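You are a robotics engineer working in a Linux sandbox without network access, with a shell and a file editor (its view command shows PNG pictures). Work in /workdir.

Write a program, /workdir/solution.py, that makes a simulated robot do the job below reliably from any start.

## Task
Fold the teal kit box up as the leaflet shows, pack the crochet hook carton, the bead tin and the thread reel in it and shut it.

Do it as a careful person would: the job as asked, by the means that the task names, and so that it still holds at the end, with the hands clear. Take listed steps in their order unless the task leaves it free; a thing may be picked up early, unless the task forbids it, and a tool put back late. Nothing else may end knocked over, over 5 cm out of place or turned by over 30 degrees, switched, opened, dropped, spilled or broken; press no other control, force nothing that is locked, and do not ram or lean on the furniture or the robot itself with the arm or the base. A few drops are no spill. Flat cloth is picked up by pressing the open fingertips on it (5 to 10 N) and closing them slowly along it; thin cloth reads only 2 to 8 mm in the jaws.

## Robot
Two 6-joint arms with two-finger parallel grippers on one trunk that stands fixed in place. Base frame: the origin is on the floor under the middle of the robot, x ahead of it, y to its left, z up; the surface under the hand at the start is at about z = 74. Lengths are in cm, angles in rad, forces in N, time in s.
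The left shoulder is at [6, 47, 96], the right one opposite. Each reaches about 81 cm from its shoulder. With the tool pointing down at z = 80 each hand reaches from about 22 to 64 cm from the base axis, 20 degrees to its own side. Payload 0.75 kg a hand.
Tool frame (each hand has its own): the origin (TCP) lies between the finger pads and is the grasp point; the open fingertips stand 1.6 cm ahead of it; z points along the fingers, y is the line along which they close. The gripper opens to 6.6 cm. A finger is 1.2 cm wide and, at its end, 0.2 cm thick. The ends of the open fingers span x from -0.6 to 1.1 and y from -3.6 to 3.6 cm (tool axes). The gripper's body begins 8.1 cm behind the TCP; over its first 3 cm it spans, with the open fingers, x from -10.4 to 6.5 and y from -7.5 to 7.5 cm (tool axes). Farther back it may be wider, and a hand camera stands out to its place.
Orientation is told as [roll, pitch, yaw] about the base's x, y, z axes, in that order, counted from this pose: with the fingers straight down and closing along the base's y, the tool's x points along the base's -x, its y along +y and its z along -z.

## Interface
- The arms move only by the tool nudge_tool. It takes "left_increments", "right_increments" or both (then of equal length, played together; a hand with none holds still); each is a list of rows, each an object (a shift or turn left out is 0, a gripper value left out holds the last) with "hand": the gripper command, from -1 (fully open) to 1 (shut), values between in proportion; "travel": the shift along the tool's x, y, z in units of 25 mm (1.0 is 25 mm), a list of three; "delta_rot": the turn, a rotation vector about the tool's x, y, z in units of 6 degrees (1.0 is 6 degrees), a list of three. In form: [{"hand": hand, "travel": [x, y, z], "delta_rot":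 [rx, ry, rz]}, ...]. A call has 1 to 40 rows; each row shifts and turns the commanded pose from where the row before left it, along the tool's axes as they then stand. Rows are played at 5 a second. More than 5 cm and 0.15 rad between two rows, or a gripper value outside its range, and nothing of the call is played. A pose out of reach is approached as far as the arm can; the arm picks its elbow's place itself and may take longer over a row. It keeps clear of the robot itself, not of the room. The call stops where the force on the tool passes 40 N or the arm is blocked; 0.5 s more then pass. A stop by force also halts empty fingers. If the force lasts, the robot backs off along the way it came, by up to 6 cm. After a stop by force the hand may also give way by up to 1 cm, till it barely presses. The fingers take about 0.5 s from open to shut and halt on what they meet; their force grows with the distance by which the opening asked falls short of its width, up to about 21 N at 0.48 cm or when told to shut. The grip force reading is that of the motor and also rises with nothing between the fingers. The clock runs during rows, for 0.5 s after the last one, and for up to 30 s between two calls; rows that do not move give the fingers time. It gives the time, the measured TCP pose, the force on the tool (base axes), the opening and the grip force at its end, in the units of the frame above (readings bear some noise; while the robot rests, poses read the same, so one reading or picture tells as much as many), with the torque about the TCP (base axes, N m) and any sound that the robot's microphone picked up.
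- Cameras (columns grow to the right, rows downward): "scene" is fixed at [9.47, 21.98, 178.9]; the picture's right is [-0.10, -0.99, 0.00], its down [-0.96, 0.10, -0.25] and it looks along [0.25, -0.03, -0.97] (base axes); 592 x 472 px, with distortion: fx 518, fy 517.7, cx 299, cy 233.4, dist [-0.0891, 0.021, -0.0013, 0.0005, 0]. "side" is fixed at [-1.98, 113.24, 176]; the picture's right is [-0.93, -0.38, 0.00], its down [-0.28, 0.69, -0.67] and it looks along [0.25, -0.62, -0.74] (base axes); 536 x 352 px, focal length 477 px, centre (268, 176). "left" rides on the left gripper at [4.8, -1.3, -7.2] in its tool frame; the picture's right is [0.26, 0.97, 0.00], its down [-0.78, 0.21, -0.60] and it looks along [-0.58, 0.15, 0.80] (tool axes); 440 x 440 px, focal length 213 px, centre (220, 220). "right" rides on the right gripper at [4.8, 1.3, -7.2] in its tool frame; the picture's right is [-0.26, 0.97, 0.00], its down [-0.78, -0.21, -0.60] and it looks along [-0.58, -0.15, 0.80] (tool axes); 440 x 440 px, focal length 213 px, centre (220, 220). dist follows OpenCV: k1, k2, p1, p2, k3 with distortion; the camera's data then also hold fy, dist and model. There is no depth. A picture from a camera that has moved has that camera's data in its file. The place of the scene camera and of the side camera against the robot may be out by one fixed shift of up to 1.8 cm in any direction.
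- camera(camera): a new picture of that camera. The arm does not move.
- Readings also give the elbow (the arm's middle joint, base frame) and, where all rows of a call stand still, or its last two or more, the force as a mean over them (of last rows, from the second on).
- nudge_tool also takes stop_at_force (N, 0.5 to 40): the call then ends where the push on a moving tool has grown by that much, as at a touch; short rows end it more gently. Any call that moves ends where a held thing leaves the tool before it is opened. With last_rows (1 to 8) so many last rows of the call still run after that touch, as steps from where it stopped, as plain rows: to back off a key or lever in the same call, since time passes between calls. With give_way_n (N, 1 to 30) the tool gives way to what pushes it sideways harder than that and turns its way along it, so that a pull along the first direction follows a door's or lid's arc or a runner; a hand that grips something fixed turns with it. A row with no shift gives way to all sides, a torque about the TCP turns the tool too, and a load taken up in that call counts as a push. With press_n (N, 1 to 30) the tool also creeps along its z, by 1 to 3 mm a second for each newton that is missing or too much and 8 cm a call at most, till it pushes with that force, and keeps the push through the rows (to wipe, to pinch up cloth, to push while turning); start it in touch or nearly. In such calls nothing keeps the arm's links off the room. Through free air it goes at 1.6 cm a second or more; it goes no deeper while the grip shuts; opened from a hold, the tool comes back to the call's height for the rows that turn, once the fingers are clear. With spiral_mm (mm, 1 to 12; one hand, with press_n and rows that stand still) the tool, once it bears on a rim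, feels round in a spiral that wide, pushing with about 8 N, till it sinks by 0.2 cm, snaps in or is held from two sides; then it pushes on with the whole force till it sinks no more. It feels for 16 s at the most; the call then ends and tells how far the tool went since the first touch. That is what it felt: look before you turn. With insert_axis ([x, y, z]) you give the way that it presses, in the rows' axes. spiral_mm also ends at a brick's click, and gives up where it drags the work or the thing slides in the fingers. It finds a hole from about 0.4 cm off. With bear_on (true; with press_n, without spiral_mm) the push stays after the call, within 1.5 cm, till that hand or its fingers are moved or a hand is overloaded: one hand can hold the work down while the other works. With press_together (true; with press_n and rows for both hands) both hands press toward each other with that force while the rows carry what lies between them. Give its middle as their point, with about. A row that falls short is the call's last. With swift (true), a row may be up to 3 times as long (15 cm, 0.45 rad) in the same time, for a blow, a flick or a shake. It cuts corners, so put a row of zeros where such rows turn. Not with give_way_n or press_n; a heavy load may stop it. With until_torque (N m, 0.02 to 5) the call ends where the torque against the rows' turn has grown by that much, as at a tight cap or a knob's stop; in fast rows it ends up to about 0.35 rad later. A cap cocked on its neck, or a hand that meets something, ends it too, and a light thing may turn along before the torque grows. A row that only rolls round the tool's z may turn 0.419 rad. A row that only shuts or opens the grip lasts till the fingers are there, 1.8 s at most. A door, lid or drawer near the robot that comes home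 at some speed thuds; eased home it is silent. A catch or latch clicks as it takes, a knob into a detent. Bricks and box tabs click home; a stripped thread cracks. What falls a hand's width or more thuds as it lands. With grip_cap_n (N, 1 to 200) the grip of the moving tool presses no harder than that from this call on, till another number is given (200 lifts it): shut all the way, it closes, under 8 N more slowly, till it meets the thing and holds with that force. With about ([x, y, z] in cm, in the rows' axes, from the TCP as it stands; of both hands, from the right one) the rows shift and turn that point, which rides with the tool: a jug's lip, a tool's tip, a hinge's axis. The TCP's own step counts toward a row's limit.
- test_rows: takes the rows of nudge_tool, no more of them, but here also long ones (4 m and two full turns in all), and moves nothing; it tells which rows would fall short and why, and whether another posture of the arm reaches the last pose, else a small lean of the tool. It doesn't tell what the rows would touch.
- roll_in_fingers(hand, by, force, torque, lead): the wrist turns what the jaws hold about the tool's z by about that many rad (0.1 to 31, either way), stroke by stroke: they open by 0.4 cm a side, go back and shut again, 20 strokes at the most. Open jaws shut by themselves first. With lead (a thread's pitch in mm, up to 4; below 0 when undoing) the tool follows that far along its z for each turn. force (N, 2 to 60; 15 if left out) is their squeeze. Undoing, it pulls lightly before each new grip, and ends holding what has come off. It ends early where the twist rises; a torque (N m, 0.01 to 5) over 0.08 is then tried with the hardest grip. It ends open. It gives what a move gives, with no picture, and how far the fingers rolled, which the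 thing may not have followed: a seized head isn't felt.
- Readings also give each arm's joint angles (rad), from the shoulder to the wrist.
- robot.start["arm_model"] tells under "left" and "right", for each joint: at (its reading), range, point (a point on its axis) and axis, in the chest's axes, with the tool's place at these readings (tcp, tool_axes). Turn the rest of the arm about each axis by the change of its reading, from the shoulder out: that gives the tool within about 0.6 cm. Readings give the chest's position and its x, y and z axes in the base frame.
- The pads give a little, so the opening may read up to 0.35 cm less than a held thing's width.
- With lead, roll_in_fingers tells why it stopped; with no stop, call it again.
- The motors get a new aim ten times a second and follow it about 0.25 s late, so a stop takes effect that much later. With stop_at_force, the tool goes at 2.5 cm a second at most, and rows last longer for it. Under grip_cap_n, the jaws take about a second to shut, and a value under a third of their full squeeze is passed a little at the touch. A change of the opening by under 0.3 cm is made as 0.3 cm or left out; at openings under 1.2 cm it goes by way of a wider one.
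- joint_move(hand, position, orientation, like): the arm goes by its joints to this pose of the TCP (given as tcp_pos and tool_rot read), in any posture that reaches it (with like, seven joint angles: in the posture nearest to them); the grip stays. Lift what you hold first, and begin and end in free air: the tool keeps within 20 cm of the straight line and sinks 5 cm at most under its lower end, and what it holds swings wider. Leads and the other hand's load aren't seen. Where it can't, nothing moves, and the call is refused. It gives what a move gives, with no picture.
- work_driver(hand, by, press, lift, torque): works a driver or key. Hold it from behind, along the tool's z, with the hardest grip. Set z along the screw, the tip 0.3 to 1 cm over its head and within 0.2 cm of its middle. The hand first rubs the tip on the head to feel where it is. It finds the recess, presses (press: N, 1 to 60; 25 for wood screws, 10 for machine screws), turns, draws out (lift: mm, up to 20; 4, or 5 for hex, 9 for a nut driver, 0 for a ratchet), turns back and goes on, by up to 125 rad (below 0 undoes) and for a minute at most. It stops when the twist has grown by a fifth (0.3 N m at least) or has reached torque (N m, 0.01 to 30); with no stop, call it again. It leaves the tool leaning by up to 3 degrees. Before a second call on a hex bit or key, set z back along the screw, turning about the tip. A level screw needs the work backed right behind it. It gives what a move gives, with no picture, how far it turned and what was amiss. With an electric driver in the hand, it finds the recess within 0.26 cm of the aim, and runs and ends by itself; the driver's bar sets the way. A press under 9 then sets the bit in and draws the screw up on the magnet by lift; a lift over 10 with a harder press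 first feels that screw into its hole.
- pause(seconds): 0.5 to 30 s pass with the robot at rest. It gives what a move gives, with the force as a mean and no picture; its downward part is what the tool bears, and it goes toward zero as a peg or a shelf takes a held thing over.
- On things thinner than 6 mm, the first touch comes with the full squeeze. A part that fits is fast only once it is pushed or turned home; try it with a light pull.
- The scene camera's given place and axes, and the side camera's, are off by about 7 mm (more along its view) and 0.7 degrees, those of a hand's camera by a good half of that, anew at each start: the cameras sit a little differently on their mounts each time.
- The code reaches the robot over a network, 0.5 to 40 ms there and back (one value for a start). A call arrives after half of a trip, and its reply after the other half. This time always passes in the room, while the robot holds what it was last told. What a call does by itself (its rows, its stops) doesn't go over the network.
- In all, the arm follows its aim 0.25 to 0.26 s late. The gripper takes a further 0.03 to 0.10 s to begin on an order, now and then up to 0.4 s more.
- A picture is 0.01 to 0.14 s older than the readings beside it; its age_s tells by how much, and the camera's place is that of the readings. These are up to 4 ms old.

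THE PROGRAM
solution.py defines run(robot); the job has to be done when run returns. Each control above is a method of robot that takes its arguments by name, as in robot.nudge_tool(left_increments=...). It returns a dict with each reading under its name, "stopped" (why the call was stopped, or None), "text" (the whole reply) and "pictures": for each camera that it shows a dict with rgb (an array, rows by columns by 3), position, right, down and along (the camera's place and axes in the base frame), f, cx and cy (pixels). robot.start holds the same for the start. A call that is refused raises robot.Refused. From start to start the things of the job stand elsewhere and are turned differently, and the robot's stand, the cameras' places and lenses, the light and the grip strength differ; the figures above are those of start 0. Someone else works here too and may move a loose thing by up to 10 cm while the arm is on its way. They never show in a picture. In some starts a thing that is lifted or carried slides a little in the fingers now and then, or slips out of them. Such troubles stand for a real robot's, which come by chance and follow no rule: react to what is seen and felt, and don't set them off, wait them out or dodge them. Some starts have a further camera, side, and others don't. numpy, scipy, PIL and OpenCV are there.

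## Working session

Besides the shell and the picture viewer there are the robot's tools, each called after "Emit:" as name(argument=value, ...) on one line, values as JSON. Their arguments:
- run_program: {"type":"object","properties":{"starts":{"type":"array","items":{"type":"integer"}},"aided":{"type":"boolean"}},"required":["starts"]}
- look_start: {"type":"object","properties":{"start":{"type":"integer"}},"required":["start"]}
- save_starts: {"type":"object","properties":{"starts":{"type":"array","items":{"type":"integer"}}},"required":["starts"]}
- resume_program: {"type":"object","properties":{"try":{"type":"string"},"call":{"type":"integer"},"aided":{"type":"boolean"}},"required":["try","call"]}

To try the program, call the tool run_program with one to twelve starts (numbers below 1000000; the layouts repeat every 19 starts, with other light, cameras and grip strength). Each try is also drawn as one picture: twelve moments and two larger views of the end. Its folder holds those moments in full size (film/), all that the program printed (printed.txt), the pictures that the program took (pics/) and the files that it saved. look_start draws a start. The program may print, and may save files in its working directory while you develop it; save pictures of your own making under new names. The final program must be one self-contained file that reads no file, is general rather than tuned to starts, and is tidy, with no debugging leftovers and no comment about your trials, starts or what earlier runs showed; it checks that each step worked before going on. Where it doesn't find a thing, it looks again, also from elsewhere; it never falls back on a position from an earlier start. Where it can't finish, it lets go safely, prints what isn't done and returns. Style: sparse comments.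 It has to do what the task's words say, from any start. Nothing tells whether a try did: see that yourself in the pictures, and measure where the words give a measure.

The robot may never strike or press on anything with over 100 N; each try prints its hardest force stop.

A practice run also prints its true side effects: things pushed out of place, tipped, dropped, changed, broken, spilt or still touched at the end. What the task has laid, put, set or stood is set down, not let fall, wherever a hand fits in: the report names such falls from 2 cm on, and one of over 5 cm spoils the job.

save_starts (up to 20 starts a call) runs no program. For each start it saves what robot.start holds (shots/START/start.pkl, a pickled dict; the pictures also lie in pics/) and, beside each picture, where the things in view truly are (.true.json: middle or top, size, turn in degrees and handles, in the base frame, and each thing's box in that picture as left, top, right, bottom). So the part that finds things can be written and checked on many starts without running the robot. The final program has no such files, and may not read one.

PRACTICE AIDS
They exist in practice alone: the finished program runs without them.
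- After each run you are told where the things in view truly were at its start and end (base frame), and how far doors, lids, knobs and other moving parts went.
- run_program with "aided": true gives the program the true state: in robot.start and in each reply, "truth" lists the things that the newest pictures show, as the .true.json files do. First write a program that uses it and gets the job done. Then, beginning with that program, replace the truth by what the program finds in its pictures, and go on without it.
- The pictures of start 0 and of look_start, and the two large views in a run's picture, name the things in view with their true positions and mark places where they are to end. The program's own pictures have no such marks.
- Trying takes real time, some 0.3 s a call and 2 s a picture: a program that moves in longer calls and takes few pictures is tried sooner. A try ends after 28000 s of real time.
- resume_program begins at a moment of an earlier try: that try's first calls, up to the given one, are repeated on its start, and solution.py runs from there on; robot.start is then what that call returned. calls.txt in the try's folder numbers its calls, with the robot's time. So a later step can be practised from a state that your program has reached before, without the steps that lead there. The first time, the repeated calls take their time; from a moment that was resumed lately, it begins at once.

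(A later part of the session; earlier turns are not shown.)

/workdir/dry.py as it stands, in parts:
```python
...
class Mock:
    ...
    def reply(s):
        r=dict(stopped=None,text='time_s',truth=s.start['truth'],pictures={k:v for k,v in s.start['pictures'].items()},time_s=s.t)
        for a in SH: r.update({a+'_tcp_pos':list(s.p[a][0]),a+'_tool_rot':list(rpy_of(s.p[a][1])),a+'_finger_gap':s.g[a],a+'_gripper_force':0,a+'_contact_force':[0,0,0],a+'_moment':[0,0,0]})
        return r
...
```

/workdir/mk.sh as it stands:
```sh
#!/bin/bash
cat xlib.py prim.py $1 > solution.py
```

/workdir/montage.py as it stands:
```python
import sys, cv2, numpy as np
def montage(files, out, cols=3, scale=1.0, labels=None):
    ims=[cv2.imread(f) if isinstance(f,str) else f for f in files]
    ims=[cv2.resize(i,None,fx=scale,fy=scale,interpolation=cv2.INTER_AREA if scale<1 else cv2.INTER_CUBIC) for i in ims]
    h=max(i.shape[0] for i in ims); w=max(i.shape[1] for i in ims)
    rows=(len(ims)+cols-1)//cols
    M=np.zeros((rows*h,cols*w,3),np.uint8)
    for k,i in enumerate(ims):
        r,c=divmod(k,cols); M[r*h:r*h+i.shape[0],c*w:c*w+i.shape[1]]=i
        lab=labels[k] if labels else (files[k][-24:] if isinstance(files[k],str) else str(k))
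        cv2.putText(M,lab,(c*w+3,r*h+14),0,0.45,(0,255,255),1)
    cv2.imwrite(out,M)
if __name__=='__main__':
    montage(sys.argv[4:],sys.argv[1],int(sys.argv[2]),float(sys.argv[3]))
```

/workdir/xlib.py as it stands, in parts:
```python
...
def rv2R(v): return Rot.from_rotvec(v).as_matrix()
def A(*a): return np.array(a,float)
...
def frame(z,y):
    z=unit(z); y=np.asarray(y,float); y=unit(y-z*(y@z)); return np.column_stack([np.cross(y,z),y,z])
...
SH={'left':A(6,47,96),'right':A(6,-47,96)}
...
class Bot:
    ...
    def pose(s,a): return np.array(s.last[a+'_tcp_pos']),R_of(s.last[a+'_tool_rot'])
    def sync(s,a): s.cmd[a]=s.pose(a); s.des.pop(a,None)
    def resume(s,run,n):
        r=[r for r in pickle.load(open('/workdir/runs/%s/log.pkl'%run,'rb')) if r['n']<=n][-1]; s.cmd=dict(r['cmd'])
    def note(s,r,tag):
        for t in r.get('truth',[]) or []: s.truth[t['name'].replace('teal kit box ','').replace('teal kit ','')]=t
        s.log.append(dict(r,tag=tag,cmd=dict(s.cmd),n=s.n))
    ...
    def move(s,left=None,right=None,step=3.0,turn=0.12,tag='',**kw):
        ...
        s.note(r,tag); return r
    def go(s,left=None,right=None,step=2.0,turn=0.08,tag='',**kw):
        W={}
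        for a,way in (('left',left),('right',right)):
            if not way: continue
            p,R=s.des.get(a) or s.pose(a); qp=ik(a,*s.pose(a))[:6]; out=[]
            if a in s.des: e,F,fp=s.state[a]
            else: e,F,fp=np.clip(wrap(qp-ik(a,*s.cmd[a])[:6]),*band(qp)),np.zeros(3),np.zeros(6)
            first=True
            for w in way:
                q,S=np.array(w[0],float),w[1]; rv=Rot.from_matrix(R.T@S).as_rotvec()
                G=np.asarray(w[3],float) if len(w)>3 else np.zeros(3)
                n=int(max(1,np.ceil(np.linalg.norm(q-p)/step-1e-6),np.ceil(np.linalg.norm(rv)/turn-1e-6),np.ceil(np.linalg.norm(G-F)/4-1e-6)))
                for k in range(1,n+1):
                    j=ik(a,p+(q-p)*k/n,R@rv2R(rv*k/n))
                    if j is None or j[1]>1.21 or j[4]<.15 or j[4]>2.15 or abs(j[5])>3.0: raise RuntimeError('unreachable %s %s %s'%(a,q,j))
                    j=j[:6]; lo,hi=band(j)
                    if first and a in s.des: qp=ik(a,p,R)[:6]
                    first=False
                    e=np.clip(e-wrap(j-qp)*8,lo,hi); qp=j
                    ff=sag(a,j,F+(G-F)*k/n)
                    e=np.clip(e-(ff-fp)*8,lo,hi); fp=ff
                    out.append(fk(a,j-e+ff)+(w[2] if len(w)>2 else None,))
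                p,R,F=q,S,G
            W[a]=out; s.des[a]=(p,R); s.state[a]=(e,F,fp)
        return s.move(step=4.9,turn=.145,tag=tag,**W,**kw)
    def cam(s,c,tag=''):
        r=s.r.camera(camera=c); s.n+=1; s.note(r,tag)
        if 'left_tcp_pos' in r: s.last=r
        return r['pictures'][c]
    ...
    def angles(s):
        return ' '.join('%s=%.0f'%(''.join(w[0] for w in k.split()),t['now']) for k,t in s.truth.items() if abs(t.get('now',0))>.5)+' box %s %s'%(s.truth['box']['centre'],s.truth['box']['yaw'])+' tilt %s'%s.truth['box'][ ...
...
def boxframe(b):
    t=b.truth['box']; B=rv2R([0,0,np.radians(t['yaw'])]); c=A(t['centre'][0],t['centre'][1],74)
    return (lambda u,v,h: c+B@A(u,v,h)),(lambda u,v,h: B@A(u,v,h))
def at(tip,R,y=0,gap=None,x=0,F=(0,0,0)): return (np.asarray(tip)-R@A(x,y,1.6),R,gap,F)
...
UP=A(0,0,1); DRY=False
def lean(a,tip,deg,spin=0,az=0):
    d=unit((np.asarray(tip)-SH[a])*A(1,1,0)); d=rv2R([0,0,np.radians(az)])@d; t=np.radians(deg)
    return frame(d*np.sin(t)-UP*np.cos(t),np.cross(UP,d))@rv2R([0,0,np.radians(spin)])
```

View /workdir/start0/pics/000_scene.png

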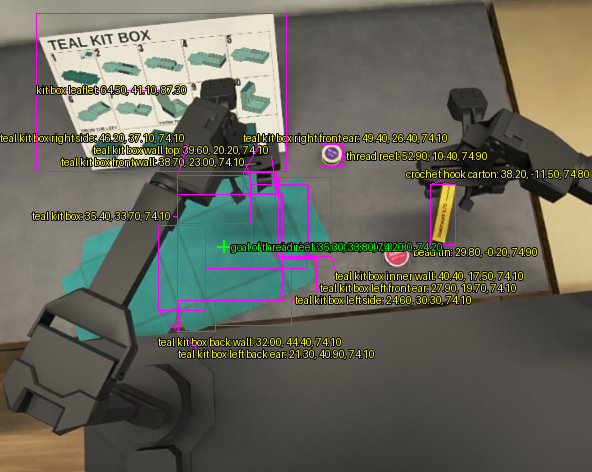

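```bash
cd /workdir; python3 - <<'E'
import json
d=json.load(open('shots/5/pics/000_scene.true.json'))
for t in (d if isinstance(d,list) else d.get('things',d)): print(json.dumps(t)[:330])
E
cat dry.py; cat e7.py; ls runs/024*; cat runs/024*/printed.txt | tail -12 | cut -c1-400
```

```text
{"name": "teal kit box", "centre": [46.8, 6.6, 74.1], "size": [17.2, 16.9, 0.2], "yaw": -1.0, "tilt": 0, "foot_top_z": [74.0, 74.2], "box": [249, 257, 351, 359]}
{"name": "crochet hook carton", "centre": [41.3, -33.9, 74.8], "size": [14.0, 2.6, 1.7], "yaw": -35.0, "tilt": 0, "foot_top_z": [74.0, 75.7], "box": [157, 178, 214, 205]}
{"name": "teal kit box inside", "top": [46.8, 6.7, 74.2], "size": [14.6, 13.6], "yaw": -1.0}
{"name": "bead tin", "centre": [33.6, -22.1, 74.9], "size": [4.9, 4.9, 1.8], "yaw": -60.0, "tilt": 0, "foot_top_z": [74.0, 75.8], "box": [230, 185, 250, 206]}
{"name": "thread reel", "centre": [55.9, -17.4, 74.9], "size": [4.2, 4.2, 1.8], "yaw": -78.0, "tilt": 0, "foot_top_z": [74.0, 75.8], "box": [186, 265, 206, 284]}
{"name": "teal kit box left side", "centre": [35.5, 6.8, 74.1], "moves": "turns", "axis": [0.02, 1.0, 0.0], "pivot": [38.2, 6.8, 74.1], "now": -0.0, "shut_open": [90.0, 0.0], "box": [296, 240, 364, 299]}
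{"name": "teal kit box left front ear", "centre": [35.3, -4.3, 74.1], "handles": [[36.3, -6.6, 74.1]], "moves": "turns", "axis": [-1.0, 0.02, 0.0], "pivot": [35.3, -1.4, 74.1], "now": -0.0, "shut_open": [90.0, 0.0], "box": [276, 230, 309, 257]}
{"name": "teal kit box left back ear", "centre": [35.7, 17.9, 74.1], "handles": [[36.9, 20.1, 74.1]], "moves": "turns", "axis": [1.0, -0.02, 0.0], "pivot": [35.6, 15.0, 74.1], "now": 0.0, "shut_open": [90.0, 0.0], "box": [351, 282, 381, 314]}
{"name": "teal kit box front wall", "centre": [46.6, -4.6, 74.1], "moves": "turns", "axis": [-1.0, 0.02, 0.0], "pivot": [46.6, -1.8, 74.1], "now": -0.0, "shut_open": [90.0, 0.0], "box": [231, 243, 295, 312]}
{"name": "teal kit box inner wall", "centre": [46.4, -10.4, 74.1], "handles": [[46.4, -12.3, 74.1]], "moves": "turns", "axis": [-1.0, 0.02, 0.0], "pivot": [46.5, -7.7, 74.1], "now": -0.0, "shut_open": [90.0, 0.0], "box": [214, 232, 275, 297]}
{"name": "teal kit box wall top", "centre": [46.5, -7.5, 74.1], "moves": "turns", "axis": [-1.0, 0.02, 0.0], "pivot": [46.5, -7.2, 74.1], "now": -0.0, "shut_open": [90.0, 0.0], "box": [230, 243, 276, 298]}
{"name": "teal kit box back wall", "centre": [47.0, 17.8, 74.1], "moves": "turns", "axis": [1.0, -0.02, 0.0], "pivot": [46.9, 15.1, 74.1], "now": -0.0, "shut_open": [90.0, 0.0], "box": [306, 300, 370, 375]}
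{"name": "teal kit box left lid wing", "centre": [36.8, 29.1, 74.1], "handles": [[35.1, 30.5, 74.1]], "moves": "turns", "axis": [0.02, 1.0, 0.0], "pivot": [39.0, 28.8, 74.1], "now": 0.0, "shut_open": [90.0, 0.0], "box": [371, 312, 430, 358]}
{"name": "teal kit box right side", "centre": [58.1, 6.4, 74.1], "moves": "turns", "axis": [-0.02, -1.0, 0.0], "pivot": [55.4, 6.4, 74.1], "now": -0.0, "shut_open": [90.0, 0.0], "box": [234, 313, 305, 378]}
{"name": "teal kit box lid", "centre": [47.2, 28.6, 74.1], "moves": "turns", "axis": [1.0, -0.02, 0.0], "pivot": [47.0, 20.5, 74.1], "now": 0.0, "shut_open": [90.0, 0.0], "box": [326, 315, 427, 421]}
{"name": "teal kit box right front ear", "centre": [57.8, -4.8, 74.1], "handles": [[57.4, -7.0, 74.1]], "moves": "turns", "axis": [-1.0, 0.02, 0.0], "pivot": [58.0, -1.8, 74.1], "now": -0.0, "shut_open": [90.0, 0.0], "box": [218, 298, 249, 331]}
import sys,pickle,json,glob,runpy,numpy as np
from scipy.spatial import cKDTree
from xlib import *
def boxpts(x0,x1,y0,y1,z0,z1,h=.8):
    g=[np.linspace(a,b,max(2,int(abs(b-a)/h)+2)) for a,b in ((x0,x1),(y0,y1),(z0,z1))]
    P=np.stack(np.meshgrid(*g),-1).reshape(-1,3)
    on=sum(np.isclose(P[:,i],g[i][0])|np.isclose(P[:,i],g[i][-1]) for i in range(3)); return P[on>0]
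BODY={a:np.vstack([boxpts(-2.8,2.3,-7.7,7.7,-9.3,-7),boxpts(-3,2,-3,3,-13,-9.3),boxpts(-10.5,-5,-2.3,2.3,-13.3,-9.6),boxpts(-5,-3,-2,2,-13,-11.5),boxpts(4.4,6.6,s*1.3-1,s*1.3+1,-8.3,-6.4),boxpts(2,4.4,s*1.3-.4,s*1.3+.4,-8.5,-7.7),boxpts(-3,3,-3,3,-22,-13,1.5)]) for a,s in (('left',-1),('right',1))}
FING=np.vstack([boxpts(.25-w,.25+w,i,o,z,z,.6) for z in np.linspace(1.6,-7,14) for w,i,o in [(np.interp(-z,[-1.6,3.8,5,7],[.55,2.7,2.1,2.1]),np.interp(-z,[-1.6,5],[0,.6]),np.interp(-z,[-1.6,4.5],[.2,2.8]))]])
def fingers(gap): f=FING+A(0,gap/2,0); return np.vstack([f,f*A(1,-1,1)])
def hull(a,p,R,gap): return np.vstack([BODY[a],fingers(gap)])@R.T+p
class Mock:
    class Refused(Exception): pass
    def __init__(s,start):
        s.start=start; s.p={a:(np.array(start[a+'_tcp_pos']),R_of(start[a+'_tool_rot'])) for a in SH}; s.g={a:6.6 for a in SH}; s.n=0; s.t=0
    def reply(s):
        r=dict(stopped=None,text='time_s',truth=s.start['truth'],pictures={k:v for k,v in s.start['pictures'].items()},time_s=s.t)
        for a in SH: r.update({a+'_tcp_pos':list(s.p[a][0]),a+'_tool_rot':list(rpy_of(s.p[a][1])),a+'_finger_gap':s.g[a],a+'_gripper_force':0,a+'_contact_force':[0,0,0],a+'_moment':[0,0,0]})
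        return r
    def nudge_tool(s,left_increments=None,right_increments=None,**kw):
        s.n+=1; rows={'left':left_increments,'right':right_increments}; n=max(len(v or []) for v in rows.values()); dm=99; zm=99; qs={a:[] for a in SH}
        for k in range(n):
            for a,v in rows.items():
                if not v: continue
                r=v[k]; p,R=s.p[a]; s.p[a]=(p+R@A(*r.get('travel',[0,0,0]))*2.5,R@rv2R(A(*r.get('delta_rot',[0,0,0]))*np.radians(6)))
                if 'hand' in r: s.g[a]=(1-r['hand'])*3.3 if 'grip_cap_n' not in kw or kw['grip_cap_n']>30 or r['hand']<1 else s.g[a]
                j=ik(a,*s.p[a]); qs[a].append(j if j is not None else np.full(7,np.nan))
            H={a:hull(a,*s.p[a],s.g[a]) for a in SH}
            dm=min(dm,cKDTree(H['left']).query(H['right'],distance_upper_bound=12)[0].min())
            zm=min(zm,min((BODY[a]@s.p[a][1].T+s.p[a][0])[:,2].min() for a in SH)-74)
        s.t+=n*.2+.5
        txt=' '.join('%s d%.0f q6 %.1f..%.1f q7 %.1f..%.1f'%(a[0],Q[:,6].max(),Q[:,4].min(),Q[:,4].max(),Q[:,5].min(),Q[:,5].max()) for a in SH if qs[a] for Q in [np.array(qs[a])])
        if VERB or dm<2 or zm<1.5: print('   [%d] clear %.1f low %.1f'%(s.n,dm,zm),txt)
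        return s.reply()
    def camera(s,camera): s.n+=1; return s.reply()
    def pause(s,seconds): s.n+=1; return s.reply()
VERB='-v' in sys.argv
if __name__=='__main__':
    k=int(sys.argv[1]); st=pickle.load(open(f'shots/{k}/start.pkl','rb')); T={}
    for f in glob.glob(f'shots/{k}/pics/*.true.json'):
        for t in json.load(open(f))['things']: T[t['name']]=t
    st['truth']=list(T.values())
    g=runpy.run_path('solution.py'); g['run'].__globals__.update(DRY=True,band=lambda q:(np.zeros(6),np.zeros(6)),sag=lambda *a:np.zeros(6)); g['Bot'].save=lambda s:None
    m=Mock(st); g['run'](m); print('time',m.t,'calls',m.n)
def job(b):
    def ang(): return b.truth['left side']['now']
    def L(k): return b.last['left_'+k]
    def RL(deg):
        t=np.radians(deg); return frame(D(-np.sin(t),0,-np.cos(t)),D(1,0,0))
    def st(tag): print(tag,'gap',L('finger_gap'),'gf',L('gripper_force'),b.angles())
    up=A(0,0,1); b.resume('014_start10',37); b.cam('left')
    for top in (45,45,30,15,30,45,55):
        P,D=boxframe(b); tip=P(-8.1,0,.2); F=-6*up
        def T(deg,g,c=None,F=F,h=0): return at(tip+h*up,RL(deg),g/2,c,F=F)
        if ang()<80: b.go(left=[T(0,6.6,6.6,0*up,2),T(0,6.6,6.6,0*up),T(0,6.6,6.6)],grip_cap_n=200)
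        g=max(.5+5.4*np.cos(np.radians(ang())),.3) if ang()<45 else .3
        b.go(left=[T(0,x,x) for x in np.arange(6.1,g+.5,-.5)]+[T(0,g,0)]*6,grip_cap_n=8); st('close')
        g=L('finger_gap')
        b.go(left=[T(top,g)],turn=.07,grip_cap_n=8); st('roll %d'%top); g=L('finger_gap')
        b.cam('left')
        if top>15 and g<1: b.go(left=[T(top,x,x) for x in (1,2)]+[T(0,4,4)],grip_cap_n=200); b.go(left=[T(0,4,4,0*up,7),T(0,6.6,6.6,0*up,7)])
        else: b.go(left=[T(top,x,x) for x in np.arange(g+.5,6.6,.5)]+[T(4,6.6,6.6)],grip_cap_n=200)
        st('open')
        if ang()<10: return
        if ang()>=80: b.go(left=[T(0,6.6,6.6,0*up,7),T(0,6.6,6.6,0*up),T(0,6.6,6.6)],grip_cap_n=200)
    b.go(left=[T(0,6.6,6.6,0*up,10)]); b.cam('left'); st('off')
    b.r.pause(seconds=30); b.cam('left'); st('30s')
calls.txt
film
film.png
log.pkl
pics
printed.txt
solution.py
left lid wing {'phi': -2.6, 'top': 12} at 0.75 z 74.15 r -1.9 g 3.89 f 12.1 | g 2.00 f 0.1 a 1.4 -> 1.4 [42.1, 6.2] -14.0
left lid wing {'top': 35} at 0.88 z 74.12 r -0.7 g 5.00 f 12.6 | g 4.62 f 5.1 a 34.2 -> 12.5 [43.3, 5.9] -14.0
right lid wing {'top': 12} at 0.25 z 74.16 r -1.7 g 0.00 f 18.3 | g 0.00 f 17.8 a 0.1 -> 0.2 [43.6, 5.5] -14.0
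right lid wing {'F': 22, 'phi': -1.3, 'top': 12} at 0.28 z 74.19 r -1.6 g 5.99 f 12.3 | g 4.74 f 0.1 a 1.0 -> 1.0 [43.6, 5.4] -14.0
right lid wing {'phi': 0, 'top': 12} at 0.26 z 74.24 r -0.4 g 0.00 f 9.8 | g 0.00 f 10.5 a 0.6 -> 0.6 [45.4, 4.6] -12.0
right lid wing {'phi': -2.6, 'top': 12} at 0.32 z 74.10 r -2.9 g 6.25 f 11.1 | g 4.81 f 0.0 a 0.5 -> 0.5 [45.3, 4.4] -12.0
right lid wing {'top': 35} at 0.23 z 74.16 r -1.9 g 6.36 f 12.3 | g 2.07 f 0.1 a 0.8 -> 0.8 [45.1, 4.2] -12.0
lid flap {'top': 12} at -0.11 z 74.26 r -2.1 g 0.00 f 6.9 | g 0.00 f 1.3 a 0.0 -> 0.0 [44.8, 2.3] -12.0
lid flap {'F': 22, 'phi': -1.3, 'top': 12} at -0.13 z 74.22 r -1.7 g 1.66 f 7.6 | g 0.00 f 7.9 a -0.0 -> -0.0 [44.5, 0.4] -11.0
lid flap {'phi': 0, 'top': 12} at -0.28 z 74.20 r -0.9 g 2.11 f 8.9 | g 0.00 f 22.2 a 0.0 -> 0.0 [44.4, -0.4] -11.0
lid flap {'phi': -2.6, 'top': 12} at -0.01 z 74.35 r -3.0 g 0.00 f 12.1 | g 0.00 f 11.8 a 0.0 -> 0.0 [44.0, -2.5] -11.0
lid flap {'top': 35} at -0.14 z 74.23 r -1.8 g 0.00 f 24.5 | g 0.00 f 24.4 a -0.1 -> 0.0 [43.7, -7.2] -11.0
```

View /workdir/start0/pics/000_side.png

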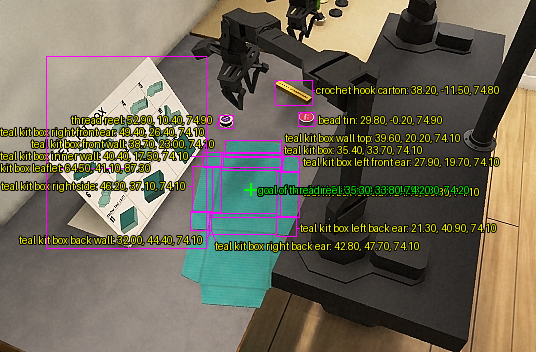

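```bash
cd /workdir; cat rect.py top.py pm.py; ls -t v | head -30; ls runs; cat runs/021_start5/calls.txt | head -12 | cut -c1-150; cat e9.py
```

```text
from xlib import *
def project(c,P):
    d=np.asarray(P,float)-c['position']
    z=d@c['along']; x=d@c['right']/z; y=d@c['down']/z
    if 'dist' in c:
        k1,k2,p1,p2,k3=c['dist']; r=x*x+y*y; g=1+r*(k1+r*(k2+r*k3))
        x,y=x*g+2*p1*x*y+p2*(r+2*x*x),y*g+p1*(r+2*y*y)+2*p2*x*y
    uv=np.stack([c['f']*x+c['cx'],c.get('fy',c['f'])*y+c['cy']],-1)
    uv[z<=0.1]=-1e4
    return uv
def rect(c,box,ur=(-16,16),vr=(-22,38),s=20,z=74.15,grid=True):
    B=rv2R([0,0,np.radians(box['yaw'])])
    V,U=np.meshgrid(np.arange(vr[1],vr[0],-1/s),np.arange(ur[1],ur[0],-1/s))
    P=np.stack([U,V,0*U],-1)@B.T+A(box['centre'][0],box['centre'][1],z)
    uv=project(c,P).astype(np.float32)-.5
    im=cv2.remap(c['rgb'][...,::-1].copy(),uv[...,0],uv[...,1],cv2.INTER_CUBIC)
    if grid:
        for v in range(int(vr[0]),int(vr[1])+1):
            for u in range(int(ur[0]),int(ur[1])+1):
                cv2.circle(im,(int((vr[1]-v)*s),int((ur[1]-u)*s)),2 if (u%5==0 and v%5==0) else 0,(0,0,255),-1)
    return im
if __name__=='__main__':
    L=pickle.load(open('runs/006_start8/log.pkl','rb'))
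    box=[t for t in L[0]['truth'] if t['name']=='teal kit box'][0]
    ims=[]
    for r in L[1:]:
        for k,c in r['pictures'].items(): ims.append(rect(c,box,s=15)); print(len(ims)-1,k,r['n'],c['f'])
    from montage import montage
    montage([ims[i] for i in (0,1,2,3,9,13)],'v/m.png',2)
from rect import *
from montage import montage
def top(c,s=3.6,xr=(10,80),yr=(-50,70),z=74):
    Y,X=np.meshgrid(np.arange(yr[1],yr[0],-1/s),np.arange(xr[1],xr[0],-1/s))
    uv=project(c,np.stack([X,Y,0*X+z],-1)).astype(np.float32)-.5
    im=cv2.remap(c['rgb'][...,::-1].copy(),uv[...,0],uv[...,1],cv2.INTER_LINEAR)
    for x in range(20,80,10):
        for y in range(-40,70,10): cv2.circle(im,(int((yr[1]-y)*s),int((xr[1]-x)*s)),2 if y==0 else 1,(0,0,255),-1)
    for sy in (47,-47): cv2.circle(im,(int((yr[1]-sy)*s),int((xr[1]-6)*s)),int(59*s),(0,255,255),1)
    return im
if __name__=='__main__':
    montage([top(pickle.load(open(f'shots/{s}/start.pkl','rb'))['pictures']['scene']) for s in range(19)],'v/m.png',4)
import glob,cv2,sys
from montage import montage
run=sorted(glob.glob('runs/*'))[-1] if sys.argv[1]=='-' else glob.glob('runs/%03d_*'%int(sys.argv[1]))[0]
fs=[f for f in sorted(glob.glob(run+'/pics/*.png')) if '/000_' not in f]
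if len(sys.argv)>4: fs=eval('fs'+sys.argv[4]) if ':' in sys.argv[4] else [fs[i] for i in eval(sys.argv[4])]
ims=[cv2.imread(f) for f in fs]
ims=[cv2.rotate(i,cv2.ROTATE_180) if ('left' in f or 'right' in f) else i for i,f in zip(ims,fs)]
montage(ims,'v/m.png',int(sys.argv[2]),float(sys.argv[3]),[f.split('/')[-1] for f in fs]); print(len(fs))
m.png
k.npy
m2.png
002_start0
003_start0
004_start0
005_start2
006_start8
007_start3
008_start11
008_start3
009_start5
010_start5
011_start10
012_start10
013_start10
014_start10
015_start5
016_start10
017_start10
018_start1
019_start1
020_start5
021_start5
022_start5
023_start5
024_start5
1 4.2 s nudge_tool
2 4.2 s camera
3 9.5 s nudge_tool
4 12.5 s nudge_tool
5 12.5 s camera
6 21.0 s nudge_tool
7 22.6 s nudge_tool
8 24.7 s nudge_tool
9 26.0 s nudge_tool
10 26.9 s nudge_tool
11 28.1 s nudge_tool
12 30.2 s nudge_tool
def job(b):
    def ang(): return b.truth['left side']['now']
    def st(tag): print(b.n,tag,b.angles())
    P,D=boxframe(b)
    p=P(0,0,.2); Rd=lean('left',p,15); q=A(38.5,9,74.2)
    b.go(left=[at(p+6*UP,Rd,0,0),at(p+UP,Rd)]); b.cam('left')
    b.go(left=[at(p,Rd),at(p,Rd,F=-6*UP),at(q,Rd,F=-6*UP),at(q,Rd),at(q+3*UP,Rd)],step=.7); st('drag')
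    if DRY: b.truth['box']['centre']=[41,8,74]
    P,D=boxframe(b)
    b.go(left=[at(P(-11,4,8),tipframe(D(-1,0,0),-1),0,6.6)]); b.cam('left')
    h=P(4,-2,.2); Rh=lean('right',h,40,0,10)
    b.go(right=[at(h+12*UP,Rh,0,0),at(h+1*UP,Rh),at(h,Rh),at(h,Rh,F=-10*UP)],step=1.5)
    for k in range(4):
        P,D=boxframe(b); c=P(-8.6,3,0); o=D(-1,0,0); R=tipframe(o,-1)
        lag=scoop(b,'left',c,o,5.4,R,-1); st('scoop lag %.2f'%lag)
        b.go(left=[at(c+o*6.6+4*UP,R,-3.3)]); st('off')
        if ang()>6 or DRY: break
    else: return
    P,D=boxframe(b); c=P(-8.6,3,0); o=D(-1,0,0); R=tipframe(o,-1)
    T=sweep(b,'left',c,o,5.4,R,-1,ang() or 12,150); st('150'); b.cam('left')
    def rel():
        b.go(left=[T(t) for t in range(150,79,-10)]+[at(c+o*4+UP*5,R,-3.3,6.6)]); st('rel')
    rel()
    b.go(left=[T(t) for t in range(70,181,10)]+[T(180,8)]); st('180'); b.cam('left'); rel()
    b.go(left=[T(t) for t in range(70,181,10)]+[T(180,8)]); b.r.pause(seconds=15); rel()
    b.go(left=[T(t) for t in range(70,181,10)]+[at(c-o*1.2+.3*UP,R,-1.3),at(c-o*1.2+.3*UP,R,-1.3,F=-15*UP),T(180)]); rel()
    b.r.pause(seconds=30); b.cam('left'); st('30s')
```

```bash
cd /workdir; cp prim.py prim_old.py; python3 - <<'E'
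s=open('xlib.py').read()
s=s.replace("def go(s,left=None,right=None,step=2.0,turn=0.08,tag='',**kw):","def go(s,left=None,right=None,step=2.0,turn=0.08,tag='',lin=None,**kw):")
s=s.replace("W[a]=out; s.des","W[a]=out[-1:] if lin else out; s.des")
s=s.replace("return s.move(step=4.9,turn=.145,tag=tag,**W,**kw)","return s.move(step=lin or 4.9,turn=.145,tag=tag,**W,**kw)")
open('xlib.py','w').write(s)
E
cat > prim.py <<'E'
class Crease:
    # c: point on the crease, o: outward direction of the flat flap; pitch leans the hand along the crease toward its shoulder
    def __init__(s,a,c,o,L,pitch=0,sgn=None):
        s.a,s.c,s.o,s.L=a,c,o,L; t=np.cross(UP,o); s.t=t if t@(SH[a]-c)>0 else -t; s.pitch=np.radians(pitch)
        s.sgn=sgn or (1 if np.cross(UP,c-SH[a])@o>0 else -1)
        s.x=.25 if abs(pitch)<3 else (.8 if s.R(0)[2,0]<0 else -.3)
    def R(s,roll):
        r=np.radians(roll); body=np.cos(s.pitch)*(UP*np.cos(r)-s.o*np.sin(r))+np.sin(s.pitch)*s.t
        return frame(-body,s.sgn*(s.o*np.cos(r)+UP*np.sin(r)))
    def pt(s,out,h): return s.c+s.o*out+UP*h
    def arc(s,r,deg): return s.pt(r*np.cos(np.radians(deg)),r*np.sin(np.radians(deg))+.1)
    def outer(s,p,roll,g,cmd=None,F=(0,0,0)): return at(p,s.R(roll),s.sgn*g/2,cmd,s.x,F)
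    def inner(s,p,roll,g,cmd=None,F=(0,0,0)): return at(p,s.R(roll),-s.sgn*g/2,cmd,s.x,F)
    def tip(s,b,side=1):
        p,R=b.pose(s.a); q=p+R@A(s.x,side*s.sgn*b.last[s.a+'_finger_gap']/2,1.6)-s.c; return A(q@s.o,q[2]).round(2)
def hold(b,a,h,deg=35,F=18,spin=0,az=0):
    R=lean(a,h,deg,spin,az)
    b.go(**{a:[at(h+12*UP,R,0,0),at(h+UP,R)]},step=3,turn=.14,grip_cap_n=200); b.go(**{a:[at(h,R),at(h,R,F=-F*UP)]},step=.7)
    return lambda:b.go(**{a:[at(h,R),at(h+12*UP,R)]})
def scoop(b,K,h=1.0,cap=3,F=8,roll=-6,g=4.5,clear=.6,rate=.12):
    a=K.a; p=K.pt(K.L+clear,0)
    b.go(**{a:[K.outer(p+3*UP,roll,g,g),K.outer(p+.8*UP,roll,g)]},grip_cap_n=200,step=3,turn=.14)
    b.go(**{a:[K.outer(p,roll,g),K.outer(p,roll,g,F=-F*UP)]},step=.5); s='down %s'%K.tip(b)
    b.go(**{a:[K.outer(p,roll,g,0,F=-F*UP)]*2},grip_cap_n=cap); s+=' %s g%.2f'%(K.tip(b),b.last[a+'_finger_gap'])
    b.go(**{a:[K.outer(p+h*UP,roll,g,0)]},lin=rate,grip_cap_n=cap); s+=' up %s g%.2f f%.1f'%(K.tip(b),b.last[a+'_finger_gap'],b.last[a+'_gripper_force'])
    return s,lambda:b.go(**{a:[K.outer(p+h*UP,roll,g,6.6),K.outer(p+(h+3)*UP,roll,g,6.6)]},grip_cap_n=200,step=1)
E
cat > e13.py <<'E'
def job(b):
    b.resume('021_start5',5) if not DRY else b.truth['box'].update(centre=[41.8,7.9,74],yaw=-4)
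    b.cam('left'); P,D=boxframe(b)
    hold(b,'right',P(6,-2,.15))
    for kw in (dict(),dict(cap=2),dict(cap=5),dict(rate=.25),dict(roll=-12),dict(F=4),dict(cap=2,F=4,rate=.25),dict(cap=4,F=12,rate=.08)):
        P,D=boxframe(b); K=Crease('left',P(-8.6,-1,0),D(-1,0,0),5.4,20)
        s,back=scoop(b,K,**kw); a=b.truth['left side']['now']; back(); b.cam('left')
        print(kw,s,'a',a,b.angles())
E
./mk.sh e13.py; python3 dry.py 5 | tail -12
```

```text
{} down [6. 0.] [6. 0.] g4.50 up [6. 1.] g4.50 f0.0 a -0.0  box [41.8, 7.9, 74] -4 tilt 0
{'cap': 2} down [6. 0.] [6. 0.] g4.50 up [6. 1.] g4.50 f0.0 a -0.0  box [41.8, 7.9, 74] -4 tilt 0
{'cap': 5} down [6. 0.] [6. 0.] g4.50 up [6. 1.] g4.50 f0.0 a -0.0  box [41.8, 7.9, 74] -4 tilt 0
{'rate': 0.25} down [6. 0.] [6. 0.] g4.50 up [6. 1.] g4.50 f0.0 a -0.0  box [41.8, 7.9, 74] -4 tilt 0
{'roll': -12} down [6. 0.] [6. 0.] g4.50 up [6. 1.] g4.50 f0.0 a -0.0  box [41.8, 7.9, 74] -4 tilt 0
{'F': 4} down [6. 0.] [6. 0.] g4.50 up [6. 1.] g4.50 f0.0 a -0.0  box [41.8, 7.9, 74] -4 tilt 0
{'cap': 2, 'F': 4, 'rate': 0.25} down [6. 0.] [6. 0.] g4.50 up [6. 1.] g4.50 f0.0 a -0.0  box [41.8, 7.9, 74] -4 tilt 0
{'cap': 4, 'F': 12, 'rate': 0.08} down [6. 0.] [6. 0.] g4.50 up [6. 1.] g4.50 f0.0 a -0.0  box [41.8, 7.9, 74] -4 tilt 0
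time 60.79999999999997 calls 51
```

Emit:
resume_program(try="021_start5", call=5, aided=true)

```text
start 5: the program ran to its end; ended at 172 s after 56 calls; force stops 0; side effects: kit box is still touched; picture: runs/025_start5/film.png
truly, at the start (base frame, cm): teal kit box middle [46.8, 6.6, 74.1], turned -1.0 degrees; crochet hook carton middle [41.3, -33.9, 74.8], turned -35.0 degrees; teal kit box inside top [46.8, 6.7, 74.2], turned -1.0 degrees; bead tin middle [33.6, -22.1, 74.9], turned -60.0 degrees; thread reel middle [55.9, -17.4, 74.9], turned -78.0 degrees; teal kit box left side middle [35.5, 6.8, 74.1], turned to -0.0 degrees (shut 90.0, open 0.0); teal kit box left front ear middle [35.3, -4.3, 74.1], turned to -0.0 degrees (shut 90.0, open 0.0); teal kit box left back ear middle [35.7, 17.9, 74.1], turned to 0.0 degrees (shut 90.0, open 0.0); teal kit box front wall middle [46.6, -4.6, 74.1], turned to -0.0 degrees (shut 90.0, open 0.0); teal kit box inner wall middle [46.4, -10.4, 74.1], turned to -0.0 degrees (shut 90.0, open 0.0); teal kit box wall top middle [46.5, -7.5, 74.1], turned to -0.0 degrees (shut 90.0, open 0.0); teal kit box back wall middle [47.0, 17.8, 74.1], turned to -0.0 degrees (shut 90.0, open 0.0); teal kit box left lid wing middle [36.8, 29.1, 74.1], turned to 0.0 degrees (shut 90.0, open 0.0); teal kit box right side middle [58.1, 6.4, 74.1], turned to -0.0 degrees (shut 90.0, open 0.0); teal kit box lid middle [47.2, 28.6, 74.1], turned to 0.0 degrees (shut 90.0, open 0.0); teal kit box right front ear middle [57.8, -4.8, 74.1], turned to -0.0 degrees (shut 90.0, open 0.0)
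truly, at the end (base frame, cm): teal kit box middle [41.5, 7.2, 74.1], turned -4.0 degrees; crochet hook carton middle [41.3, -33.9, 74.8], turned -35.0 degrees; teal kit box inside top [41.5, 7.3, 74.2], turned -4.0 degrees; bead tin middle [33.6, -22.1, 74.9], turned -60.0 degrees; thread reel middle [55.9, -17.4, 74.9], turned -78.0 degrees; teal kit box right side middle [52.8, 6.3, 74.1], turned to 0.2 degrees (shut 90.0, open 0.0); teal kit box left side middle [30.2, 8.0, 74.1], turned to 0.0 degrees (shut 90.0, open 0.0); teal kit box right front ear middle [51.9, -4.8, 74.1], turned to 0.1 degrees (shut 90.0, open 0.0); teal kit box front wall middle [40.7, -4.0, 74.1], turned to 0.0 degrees (shut 90.0, open 0.0); teal kit box left front ear middle [29.4, -3.1, 74.1], turned to 0.6 degrees (shut 90.0, open 0.0); teal kit box wall top middle [40.4, -6.9, 74.1], turned to -0.0 degrees (shut 90.0, open 0.0); teal kit box left back ear middle [31.1, 19.1, 74.1], turned to 0.8 degrees (shut 90.0, open 0.0); teal kit box inner wall middle [40.2, -9.8, 74.1], turned to -0.0 degrees (shut 90.0, open 0.0); teal kit box right back ear middle [53.6, 17.4, 74.1], turned to 0.2 degrees (shut 90.0, open 0.0); teal kit box back wall middle [42.4, 18.3, 74.1], turned to 0.1 degrees (shut 90.0, open 0.0); teal kit box left lid wing middle [32.9, 30.2, 74.1], turned to 0.0 degrees (shut 90.0, open 0.0)
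truly, parts that move: teal kit box left side turns from 90 (shut) to 0 (open) degrees: -0 at the start, -0 to 10.4 on the way, 0 at the end; teal kit box left front ear turns from 90 (shut) to 0 (open) degrees: -0 at the start, -0 to 0.6 on the way, 0.6 at the end; teal kit box left back ear turns from 90 (shut) to 0 (open) degrees: 0 at the start, 0 to 0.9 on the way, 0.8 at the end; teal kit box front wall turns from 90 (shut) to 0 (open) degrees: -0 at the start, -0 to -0 on the way, 0 at the end; teal kit box inner wall turns from 90 (shut) to 0 (open) degrees: -0 at the start, -0 to -0 on the way, -0 at the end; teal kit box wall top turns from 90 (shut) to 0 (open) degrees: -0 at the start, -0 to -0 on the way, -0 at the end; teal kit box back wall turns from 90 (shut) to 0 (open) degrees: -0 at the start, -0 to 0.1 on the way, 0.1 at the end; teal kit box left lid wing turns from 90 (shut) to 0 (open) degrees: 0 at the start, 0 to 0.1 on the way, 0 at the end
{} down [ 6.24 -0.1 ] [ 6.2  -0.15] g2.52 up [3.74 1.52] g0.00 f14.5 a -0.0  box [41.6, 7.5, 74.1] -4.0 tilt 0
{'cap': 2} down [ 6.23 -0.11] [ 6.22 -0.16] g2.92 up [3.59 1.55] g0.00 f0.1 a -0.0  box [41.5, 7.4, 74.1] -4.0 tilt 0
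{'cap': 5} down [ 6.05 -0.15] [ 6.05 -0.17] g1.92 up [3.49 1.56] g0.00 f22.2 a 0.0  box [41.5, 7.3, 74.1] -5.0 tilt 0
{'rate': 0.25} down [ 5.87 -0.11] [ 5.83 -0.15] g2.44 up [3.43 1.58] g0.00 f13.6 a 0.1  box [41.5, 7.3, 74.1] -5.0 tilt 0
{'roll': -12} down [ 6.14 -0.22] [ 5.03 -0.22] g0.30 up [3.41 1.85] g0.00 f25.9 a -0.0 lbe=1 lfe=1 box [41.5, 7.3, 74.1] -5.0 tilt 0
{'F': 4} down [ 5.76 -0.11] [ 5.55 -0.15] g2.48 up [3.03 1.68] g0.00 f17.6 a 1.1 ls=1 lbe=1 lfe=1 box [41.5, 7.3, 74.1] -5.0 tilt 0
{'cap': 2, 'F': 4, 'rate': 0.25} down [ 5.73 -0.12] [ 5.35 -0.13] g2.66 up [5.05 0.68] g2.22 f3.9 a 10.4 lbe=1 lfe=1 box [41.5, 7.2, 74.1] -4.0 tilt 0
{'cap': 4, 'F': 12, 'rate': 0.08} down [ 5.8  -0.12] [ 5.77 -0.18] g1.52 up [3.41 1.68] g0.00 f25.7 a -0.0 lbe=1 lfe=1 box [41.5, 7.2, 74.1] -4.0 tilt 0
```

```bash
cd /workdir; cat >> prim.py <<'E'
def shift(b,a,d,gap=None,rv=None,n=1,**kw):
    p,R=b.cmd[a]; S=R if rv is None else rv2R(rv)@R; d=np.asarray(d,float)
    r=b.move(**{a:[(p+d*k/n,R if rv is None else rv2R(np.asarray(rv)*k/n)@R,gap) for k in range(1,n+1)]},step=4.9,turn=.145,**kw); b.des.pop(a,None); return r
E
cat > e14.py <<'E'
def job(b):
    b.resume('025_start5',8)
    b.cam('left'); a='left'
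    def st(t): print('   ',t,K.tip(b),'g%.2f f%.1f'%(b.last['left_finger_gap'],b.last['left_gripper_force']),'r%.1f'%np.degrees(np.arcsin(K.sgn*b.pose(a)[1][2,1])),'a',b.truth['left side']['now'],b.truth['box']['centre'][0])
    for extra,cap,pitch,roll in ((.1,2,20,-6),(.3,2,20,-6),(.2,1,0,-4)):
        P,D=boxframe(b); K=Crease('left',P(-8.6,0,0),D(-1,0,0),5.4,pitch); p=K.pt(6.0,0); g=6.0
        b.go(left=[K.outer(p+3*UP,roll,g,g),K.outer(p+.5*UP,roll,g)],grip_cap_n=200,step=1); st('hover')
        shift(b,a,-UP*(K.tip(b)[1]+.1+extra),n=3); st('down')
        for k in range(2): shift(b,a,[0,0,0],0,grip_cap_n=cap); st('close')
        for k in range(7): shift(b,a,UP*.4,0,grip_cap_n=cap); st('up')
        shift(b,a,[0,0,0],6.6,grip_cap_n=200); shift(b,a,2*UP)
E
cat runs/025_start5/calls.txt | head -12;  python3 - <<'E'
import pickle
for r in pickle.load(open('/workdir/runs/025_start5/log.pkl','rb'))[:8]: print(r['n'],r.get('time_s'),r.get('right_tcp_pos'))
E
```

```text
1 4.2 s nudge_tool
2 4.2 s camera
3 9.5 s nudge_tool
4 12.5 s nudge_tool
5 12.5 s camera
6 12.5 s camera
7 16.8 s nudge_tool
8 18.8 s nudge_tool
9 20.1 s nudge_tool
10 21.4 s nudge_tool
11 27.1 s nudge_tool
12 35.7 s nudge_tool
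0 12.5 [35.16, -33.17, 102.07]
1 None None
2 16.8 [47.05, 4.82, 76.41]
3 18.8 [47.01, 4.81, 76.2]
4 20.1 [46.98, 4.78, 76.2]
5 21.4 [46.98, 4.73, 76.18]
6 27.1 [46.91, 4.65, 76.17]
8 36.6 [46.9, 4.57, 76.2]
```

```bash
cd /workdir; python3 - <<'E'
s=open('xlib.py').read()
s=s.replace("""    def resume(s,run,n):
        r=[r for r in pickle.load(open('/workdir/runs/%s/log.pkl'%run,'rb')) if r['n']<=n][-1]; s.cmd=dict(r['cmd'])""","""    def resume(s,run,n,off=0):
        L=[r for r in pickle.load(open('/workdir/runs/%s/log.pkl'%run,'rb')) if r['n']<=n-off]; s.cmd=dict(L[-1]['cmd']); s.n=n; s.log[0].update(n=n,cmd=dict(s.cmd))
        for r in L:
            for t in r.get('truth',[]) or []: s.truth[t['name'].replace('teal kit box ','').replace('teal kit ','')]=t
        s.note(s.r.start,'resume')
        if DRY: s.r.p=dict(s.cmd); s.r.start['truth']=[]; s.last=s.r.reply()""")
s=s.replace("s.note(s.r.start,'resume')\n        if DRY","if not DRY: s.note(s.r.start,'resume')\n        if DRY")
open('xlib.py','w').write(s)
E
sed -i "s/b.resume('025_start5',8)/b.resume('025_start5',8,5)/" e14.py; ./mk.sh e14.py; python3 dry.py 5 | tail -3
```

```text
   [39] clear 3.0 low -0.9 l d45 q6 0.8..0.8 q7 0.5..0.5
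   [40] clear 3.9 low -0.9 l d45 q6 0.9..0.9 q7 0.6..0.6
time 32.69999999999999 calls 40
```

Emit:
resume_program(try="025_start5", call=8, aided=true)

```text
start 5: the program ran to its end; ended at 76 s after 40 calls; force stops 0; side effects: kit box is still touched; picture: runs/026_start5/film.png
truly, at the start (base frame, cm): teal kit box middle [46.8, 6.6, 74.1], turned -1.0 degrees; crochet hook carton middle [41.3, -33.9, 74.8], turned -35.0 degrees; teal kit box inside top [46.8, 6.7, 74.2], turned -1.0 degrees; bead tin middle [33.6, -22.1, 74.9], turned -60.0 degrees; thread reel middle [55.9, -17.4, 74.9], turned -78.0 degrees; teal kit box left side middle [35.5, 6.8, 74.1], turned to -0.0 degrees (shut 90.0, open 0.0); teal kit box left front ear middle [35.3, -4.3, 74.1], turned to -0.0 degrees (shut 90.0, open 0.0); teal kit box left back ear middle [35.7, 17.9, 74.1], turned to 0.0 degrees (shut 90.0, open 0.0); teal kit box front wall middle [46.6, -4.6, 74.1], turned to -0.0 degrees (shut 90.0, open 0.0); teal kit box inner wall middle [46.4, -10.4, 74.1], turned to -0.0 degrees (shut 90.0, open 0.0); teal kit box wall top middle [46.5, -7.5, 74.1], turned to -0.0 degrees (shut 90.0, open 0.0); teal kit box back wall middle [47.0, 17.8, 74.1], turned to -0.0 degrees (shut 90.0, open 0.0); teal kit box left lid wing middle [36.8, 29.1, 74.1], turned to 0.0 degrees (shut 90.0, open 0.0); teal kit box right side middle [58.1, 6.4, 74.1], turned to -0.0 degrees (shut 90.0, open 0.0); teal kit box lid middle [47.2, 28.6, 74.1], turned to 0.0 degrees (shut 90.0, open 0.0); teal kit box right front ear middle [57.8, -4.8, 74.1], turned to -0.0 degrees (shut 90.0, open 0.0)
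truly, at the end (base frame, cm): teal kit box middle [41.6, 7.3, 74.1], turned -5.0 degrees; crochet hook carton middle [41.3, -33.9, 74.8], turned -35.0 degrees; teal kit box inside top [41.6, 7.5, 74.2], turned -5.0 degrees; bead tin middle [33.6, -22.1, 74.9], turned -60.0 degrees; thread reel middle [55.9, -17.4, 74.9], turned -78.0 degrees; teal kit box left side middle [30.3, 8.3, 74.1], turned to 1.0 degrees (shut 90.0, open 0.0); teal kit box right side middle [52.8, 6.4, 74.1], turned to 0.2 degrees (shut 90.0, open 0.0); teal kit box right front ear middle [51.9, -4.7, 74.1], turned to 0.1 degrees (shut 90.0, open 0.0); teal kit box front wall middle [40.6, -3.8, 74.1], turned to 0.0 degrees (shut 90.0, open 0.0); teal kit box left back ear middle [31.3, 19.4, 74.2], turned to 0.2 degrees (shut 90.0, open 0.0); teal kit box left front ear middle [29.4, -2.8, 74.1], turned to 0.0 degrees (shut 90.0, open 0.0); teal kit box wall top middle [40.4, -6.7, 74.1], turned to -0.0 degrees (shut 90.0, open 0.0); teal kit box inner wall middle [40.1, -9.6, 74.1], turned to -0.0 degrees (shut 90.0, open 0.0); teal kit box right back ear middle [53.7, 17.5, 74.1], turned to 0.2 degrees (shut 90.0, open 0.0); teal kit box back wall middle [42.5, 18.5, 74.1], turned to 0.1 degrees (shut 90.0, open 0.0); teal kit box left lid wing middle [33.1, 30.5, 74.1], turned to 0.0 degrees (shut 90.0, open 0.0)
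truly, parts that move: teal kit box left side turns from 90 (shut) to 0 (open) degrees: -0 at the start, -0 to 3.7 on the way, 1 at the end; teal kit box left front ear turns from 90 (shut) to 0 (open) degrees: -0 at the start, -0 to -0 on the way, 0 at the end; teal kit box left back ear turns from 90 (shut) to 0 (open) degrees: 0 at the start, 0 to 0.2 on the way, 0.2 at the end; teal kit box front wall turns from 90 (shut) to 0 (open) degrees: -0 at the start, -0 to -0 on the way, 0 at the end; teal kit box inner wall turns from 90 (shut) to 0 (open) degrees: -0 at the start, -0 to -0 on the way, -0 at the end; teal kit box wall top turns from 90 (shut) to 0 (open) degrees: -0 at the start, -0 to -0 on the way, -0 at the end; teal kit box back wall turns from 90 (shut) to 0 (open) degrees: -0 at the start, -0 to 0.1 on the way, 0.1 at the end; teal kit box left lid wing turns from 90 (shut) to 0 (open) degrees: 0 at the start, 0 to 0.1 on the way, 0 at the end
    hover [6.18 0.52] g5.99 f0.0 r-5.8 a 0.1 41.7
    down [ 6.21 -0.08] g5.99 f0.3 r-5.7 a 0.1 41.7
    close [ 5.26 -0.12] g3.55 f1.7 r-5.4 a -0.0 41.7
    close [ 5.26 -0.12] g3.55 f1.3 r-5.4 a -0.0 41.7
    up [ 5.26 -0.12] g3.55 f1.1 r-5.3 a -0.0 41.7
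    up [ 5.23 -0.13] g3.26 f1.1 r-5.1 a -0.0 41.7
    up [ 5.25 -0.12] g2.63 f1.8 r-4.6 a 0.0 41.7
    up [ 5.29 -0.12] g2.63 f1.4 r-4.3 a 0.2 41.7
    up [5.25 0.21] g2.63 f1.9 r-4.3 a 3.7 41.7
    up [3.68 0.88] g0.37 f0.0 r-4.7 a 0.8 41.6
    up [3.39 1.31] g0.00 f26.1 r-4.9 a 0.8 41.6
    hover [6.02 0.69] g5.99 f0.0 r-6.2 a 0.8 41.6
    down [ 6.06 -0.06] g5.99 f0.3 r-6.2 a 0.8 41.6
    close [ 5.23 -0.14] g3.48 f1.4 r-5.8 a 0.7 41.6
    close [ 5.23 -0.14] g3.48 f2.0 r-5.8 a 0.7 41.6
    up [ 5.23 -0.14] g3.48 f1.4 r-5.6 a 0.7 41.6
    up [ 5.2  -0.13] g2.81 f1.8 r-5.3 a 0.7 41.6
    up [ 5.23 -0.15] g2.44 f1.9 r-4.8 a 0.6 41.6
    up [ 5.26 -0.14] g2.44 f1.4 r-4.7 a 0.5 41.6
    up [5.19 0.06] g2.07 f1.5 r-4.6 a 2.6 41.6
    up [3.61 0.63] g0.00 f7.9 r-4.8 a 1.1 41.6
    up [3.47 1.01] g0.00 f15.4 r-5.1 a 1.1 41.6
    hover [6.1  0.69] g5.99 f0.1 r-4.3 a 1.1 41.6
    down [ 6.11 -0.01] g5.99 f0.4 r-4.3 a 1.1 41.6
    close [ 6.04 -0.03] g5.62 f0.9 r-4.3 a 1.1 41.6
    close [ 6.04 -0.03] g5.62 f1.3 r-4.3 a 1.1 41.6
    up [ 6.05 -0.03] g5.62 f0.9 r-4.3 a 1.1 41.6
    up [5.75 0.02] g4.62 f0.0 r-3.7 a 1.1 41.6
    up [5.21 0.08] g3.40 f0.1 r-3.5 a 1.1 41.6
    up [5.07 0.11] g2.55 f0.2 r-3.2 a 1.0 41.6
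    up [5.11 0.12] g2.29 f1.0 r-2.7 a 1.0 41.6
    up [3.88 0.42] g0.22 f0.0 r-2.7 a 1.0 41.6
    up [3.61 0.82] g0.00 f25.4 r-3.0 a 1.0 41.6
```

```bash
cd /workdir; cat >> prim.py <<'E'
def scoop2(b,K,top=10,cap=2,roll=-5,extra=.15,step=1.0,push=0.,shut=0,clear=.6):
    a=K.a; p=K.pt(K.L+clear,0); g=6.0; G=lambda:b.last[a+'_finger_gap']
    b.go(**{a:[K.outer(p+3*UP,roll,g,g),K.outer(p+.5*UP,roll,g)]},grip_cap_n=200,step=1.5,turn=.14)
    shift(b,a,-UP*(K.tip(b)[1]+.1*(K.pitch>0)+extra),n=3); s='down %s'%K.tip(b)
    shift(b,a,[0,0,0],0,grip_cap_n=cap); s+=' %s g%.2f f%.1f'%(K.tip(b),G(),b.last[a+'_gripper_force'])
    p,R=b.pose(a); e=K.arc(K.L,0); n=int(np.ceil(np.radians(top)*K.L/step)); q,S=b.cmd[a]; lat=K.o*((q-p)@K.o)
    b.go(**{a:[(p+K.arc(K.L,top*k/n)-e-K.o*push,K.R(roll),shut if shut is not None else G()) for k in range(1,n+1)]},step=5,turn=.14,grip_cap_n=cap)
    s+=' up %s g%.2f f%.1f'%(K.tip(b),G(),b.last[a+'_gripper_force'])
    return s,lambda:(shift(b,a,K.o*.5,6.6,grip_cap_n=200),shift(b,a,2*UP))
E
cat > e14.py <<'E'
def job(b):
    b.resume('025_start5',8,5)
    b.cam('left'); a='left'
    for pitch,kw in [(20,dict()),(20,dict(cap=3)),(20,dict(cap=4)),(20,dict(roll=-12)),(20,dict(push=.5)),(20,dict(roll=-3)),(0,dict()),(0,dict(cap=3)),(0,dict(cap=4)),(0,dict(roll=-12)),(0,dict(push=.5)),(0,dict(roll=-3)),(10,dict(top=40,cap=3))]:
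        P,D=boxframe(b); K=Crease('left',P(-8.6,0,0),D(-1,0,0),5.4,pitch)
        s,back=scoop2(b,K,**kw); an=b.truth['left side']['now']; back(); print(pitch,kw,s,'a',an,b.truth['left side']['now'])
E
./mk.sh e14.py; python3 dry.py 5 | tail -3
```

```text
   [79] clear 3.6 low -0.9 l d43 q6 0.7..0.7 q7 0.7..0.7
10 {'top': 40, 'cap': 3} down [ 6.   -0.25] [ 6.   -0.25] g6.00 f0.0 up [4.74 3.22] g6.00 f0.0 a 0.1 0.1
time 67.00000000000009 calls 79
```

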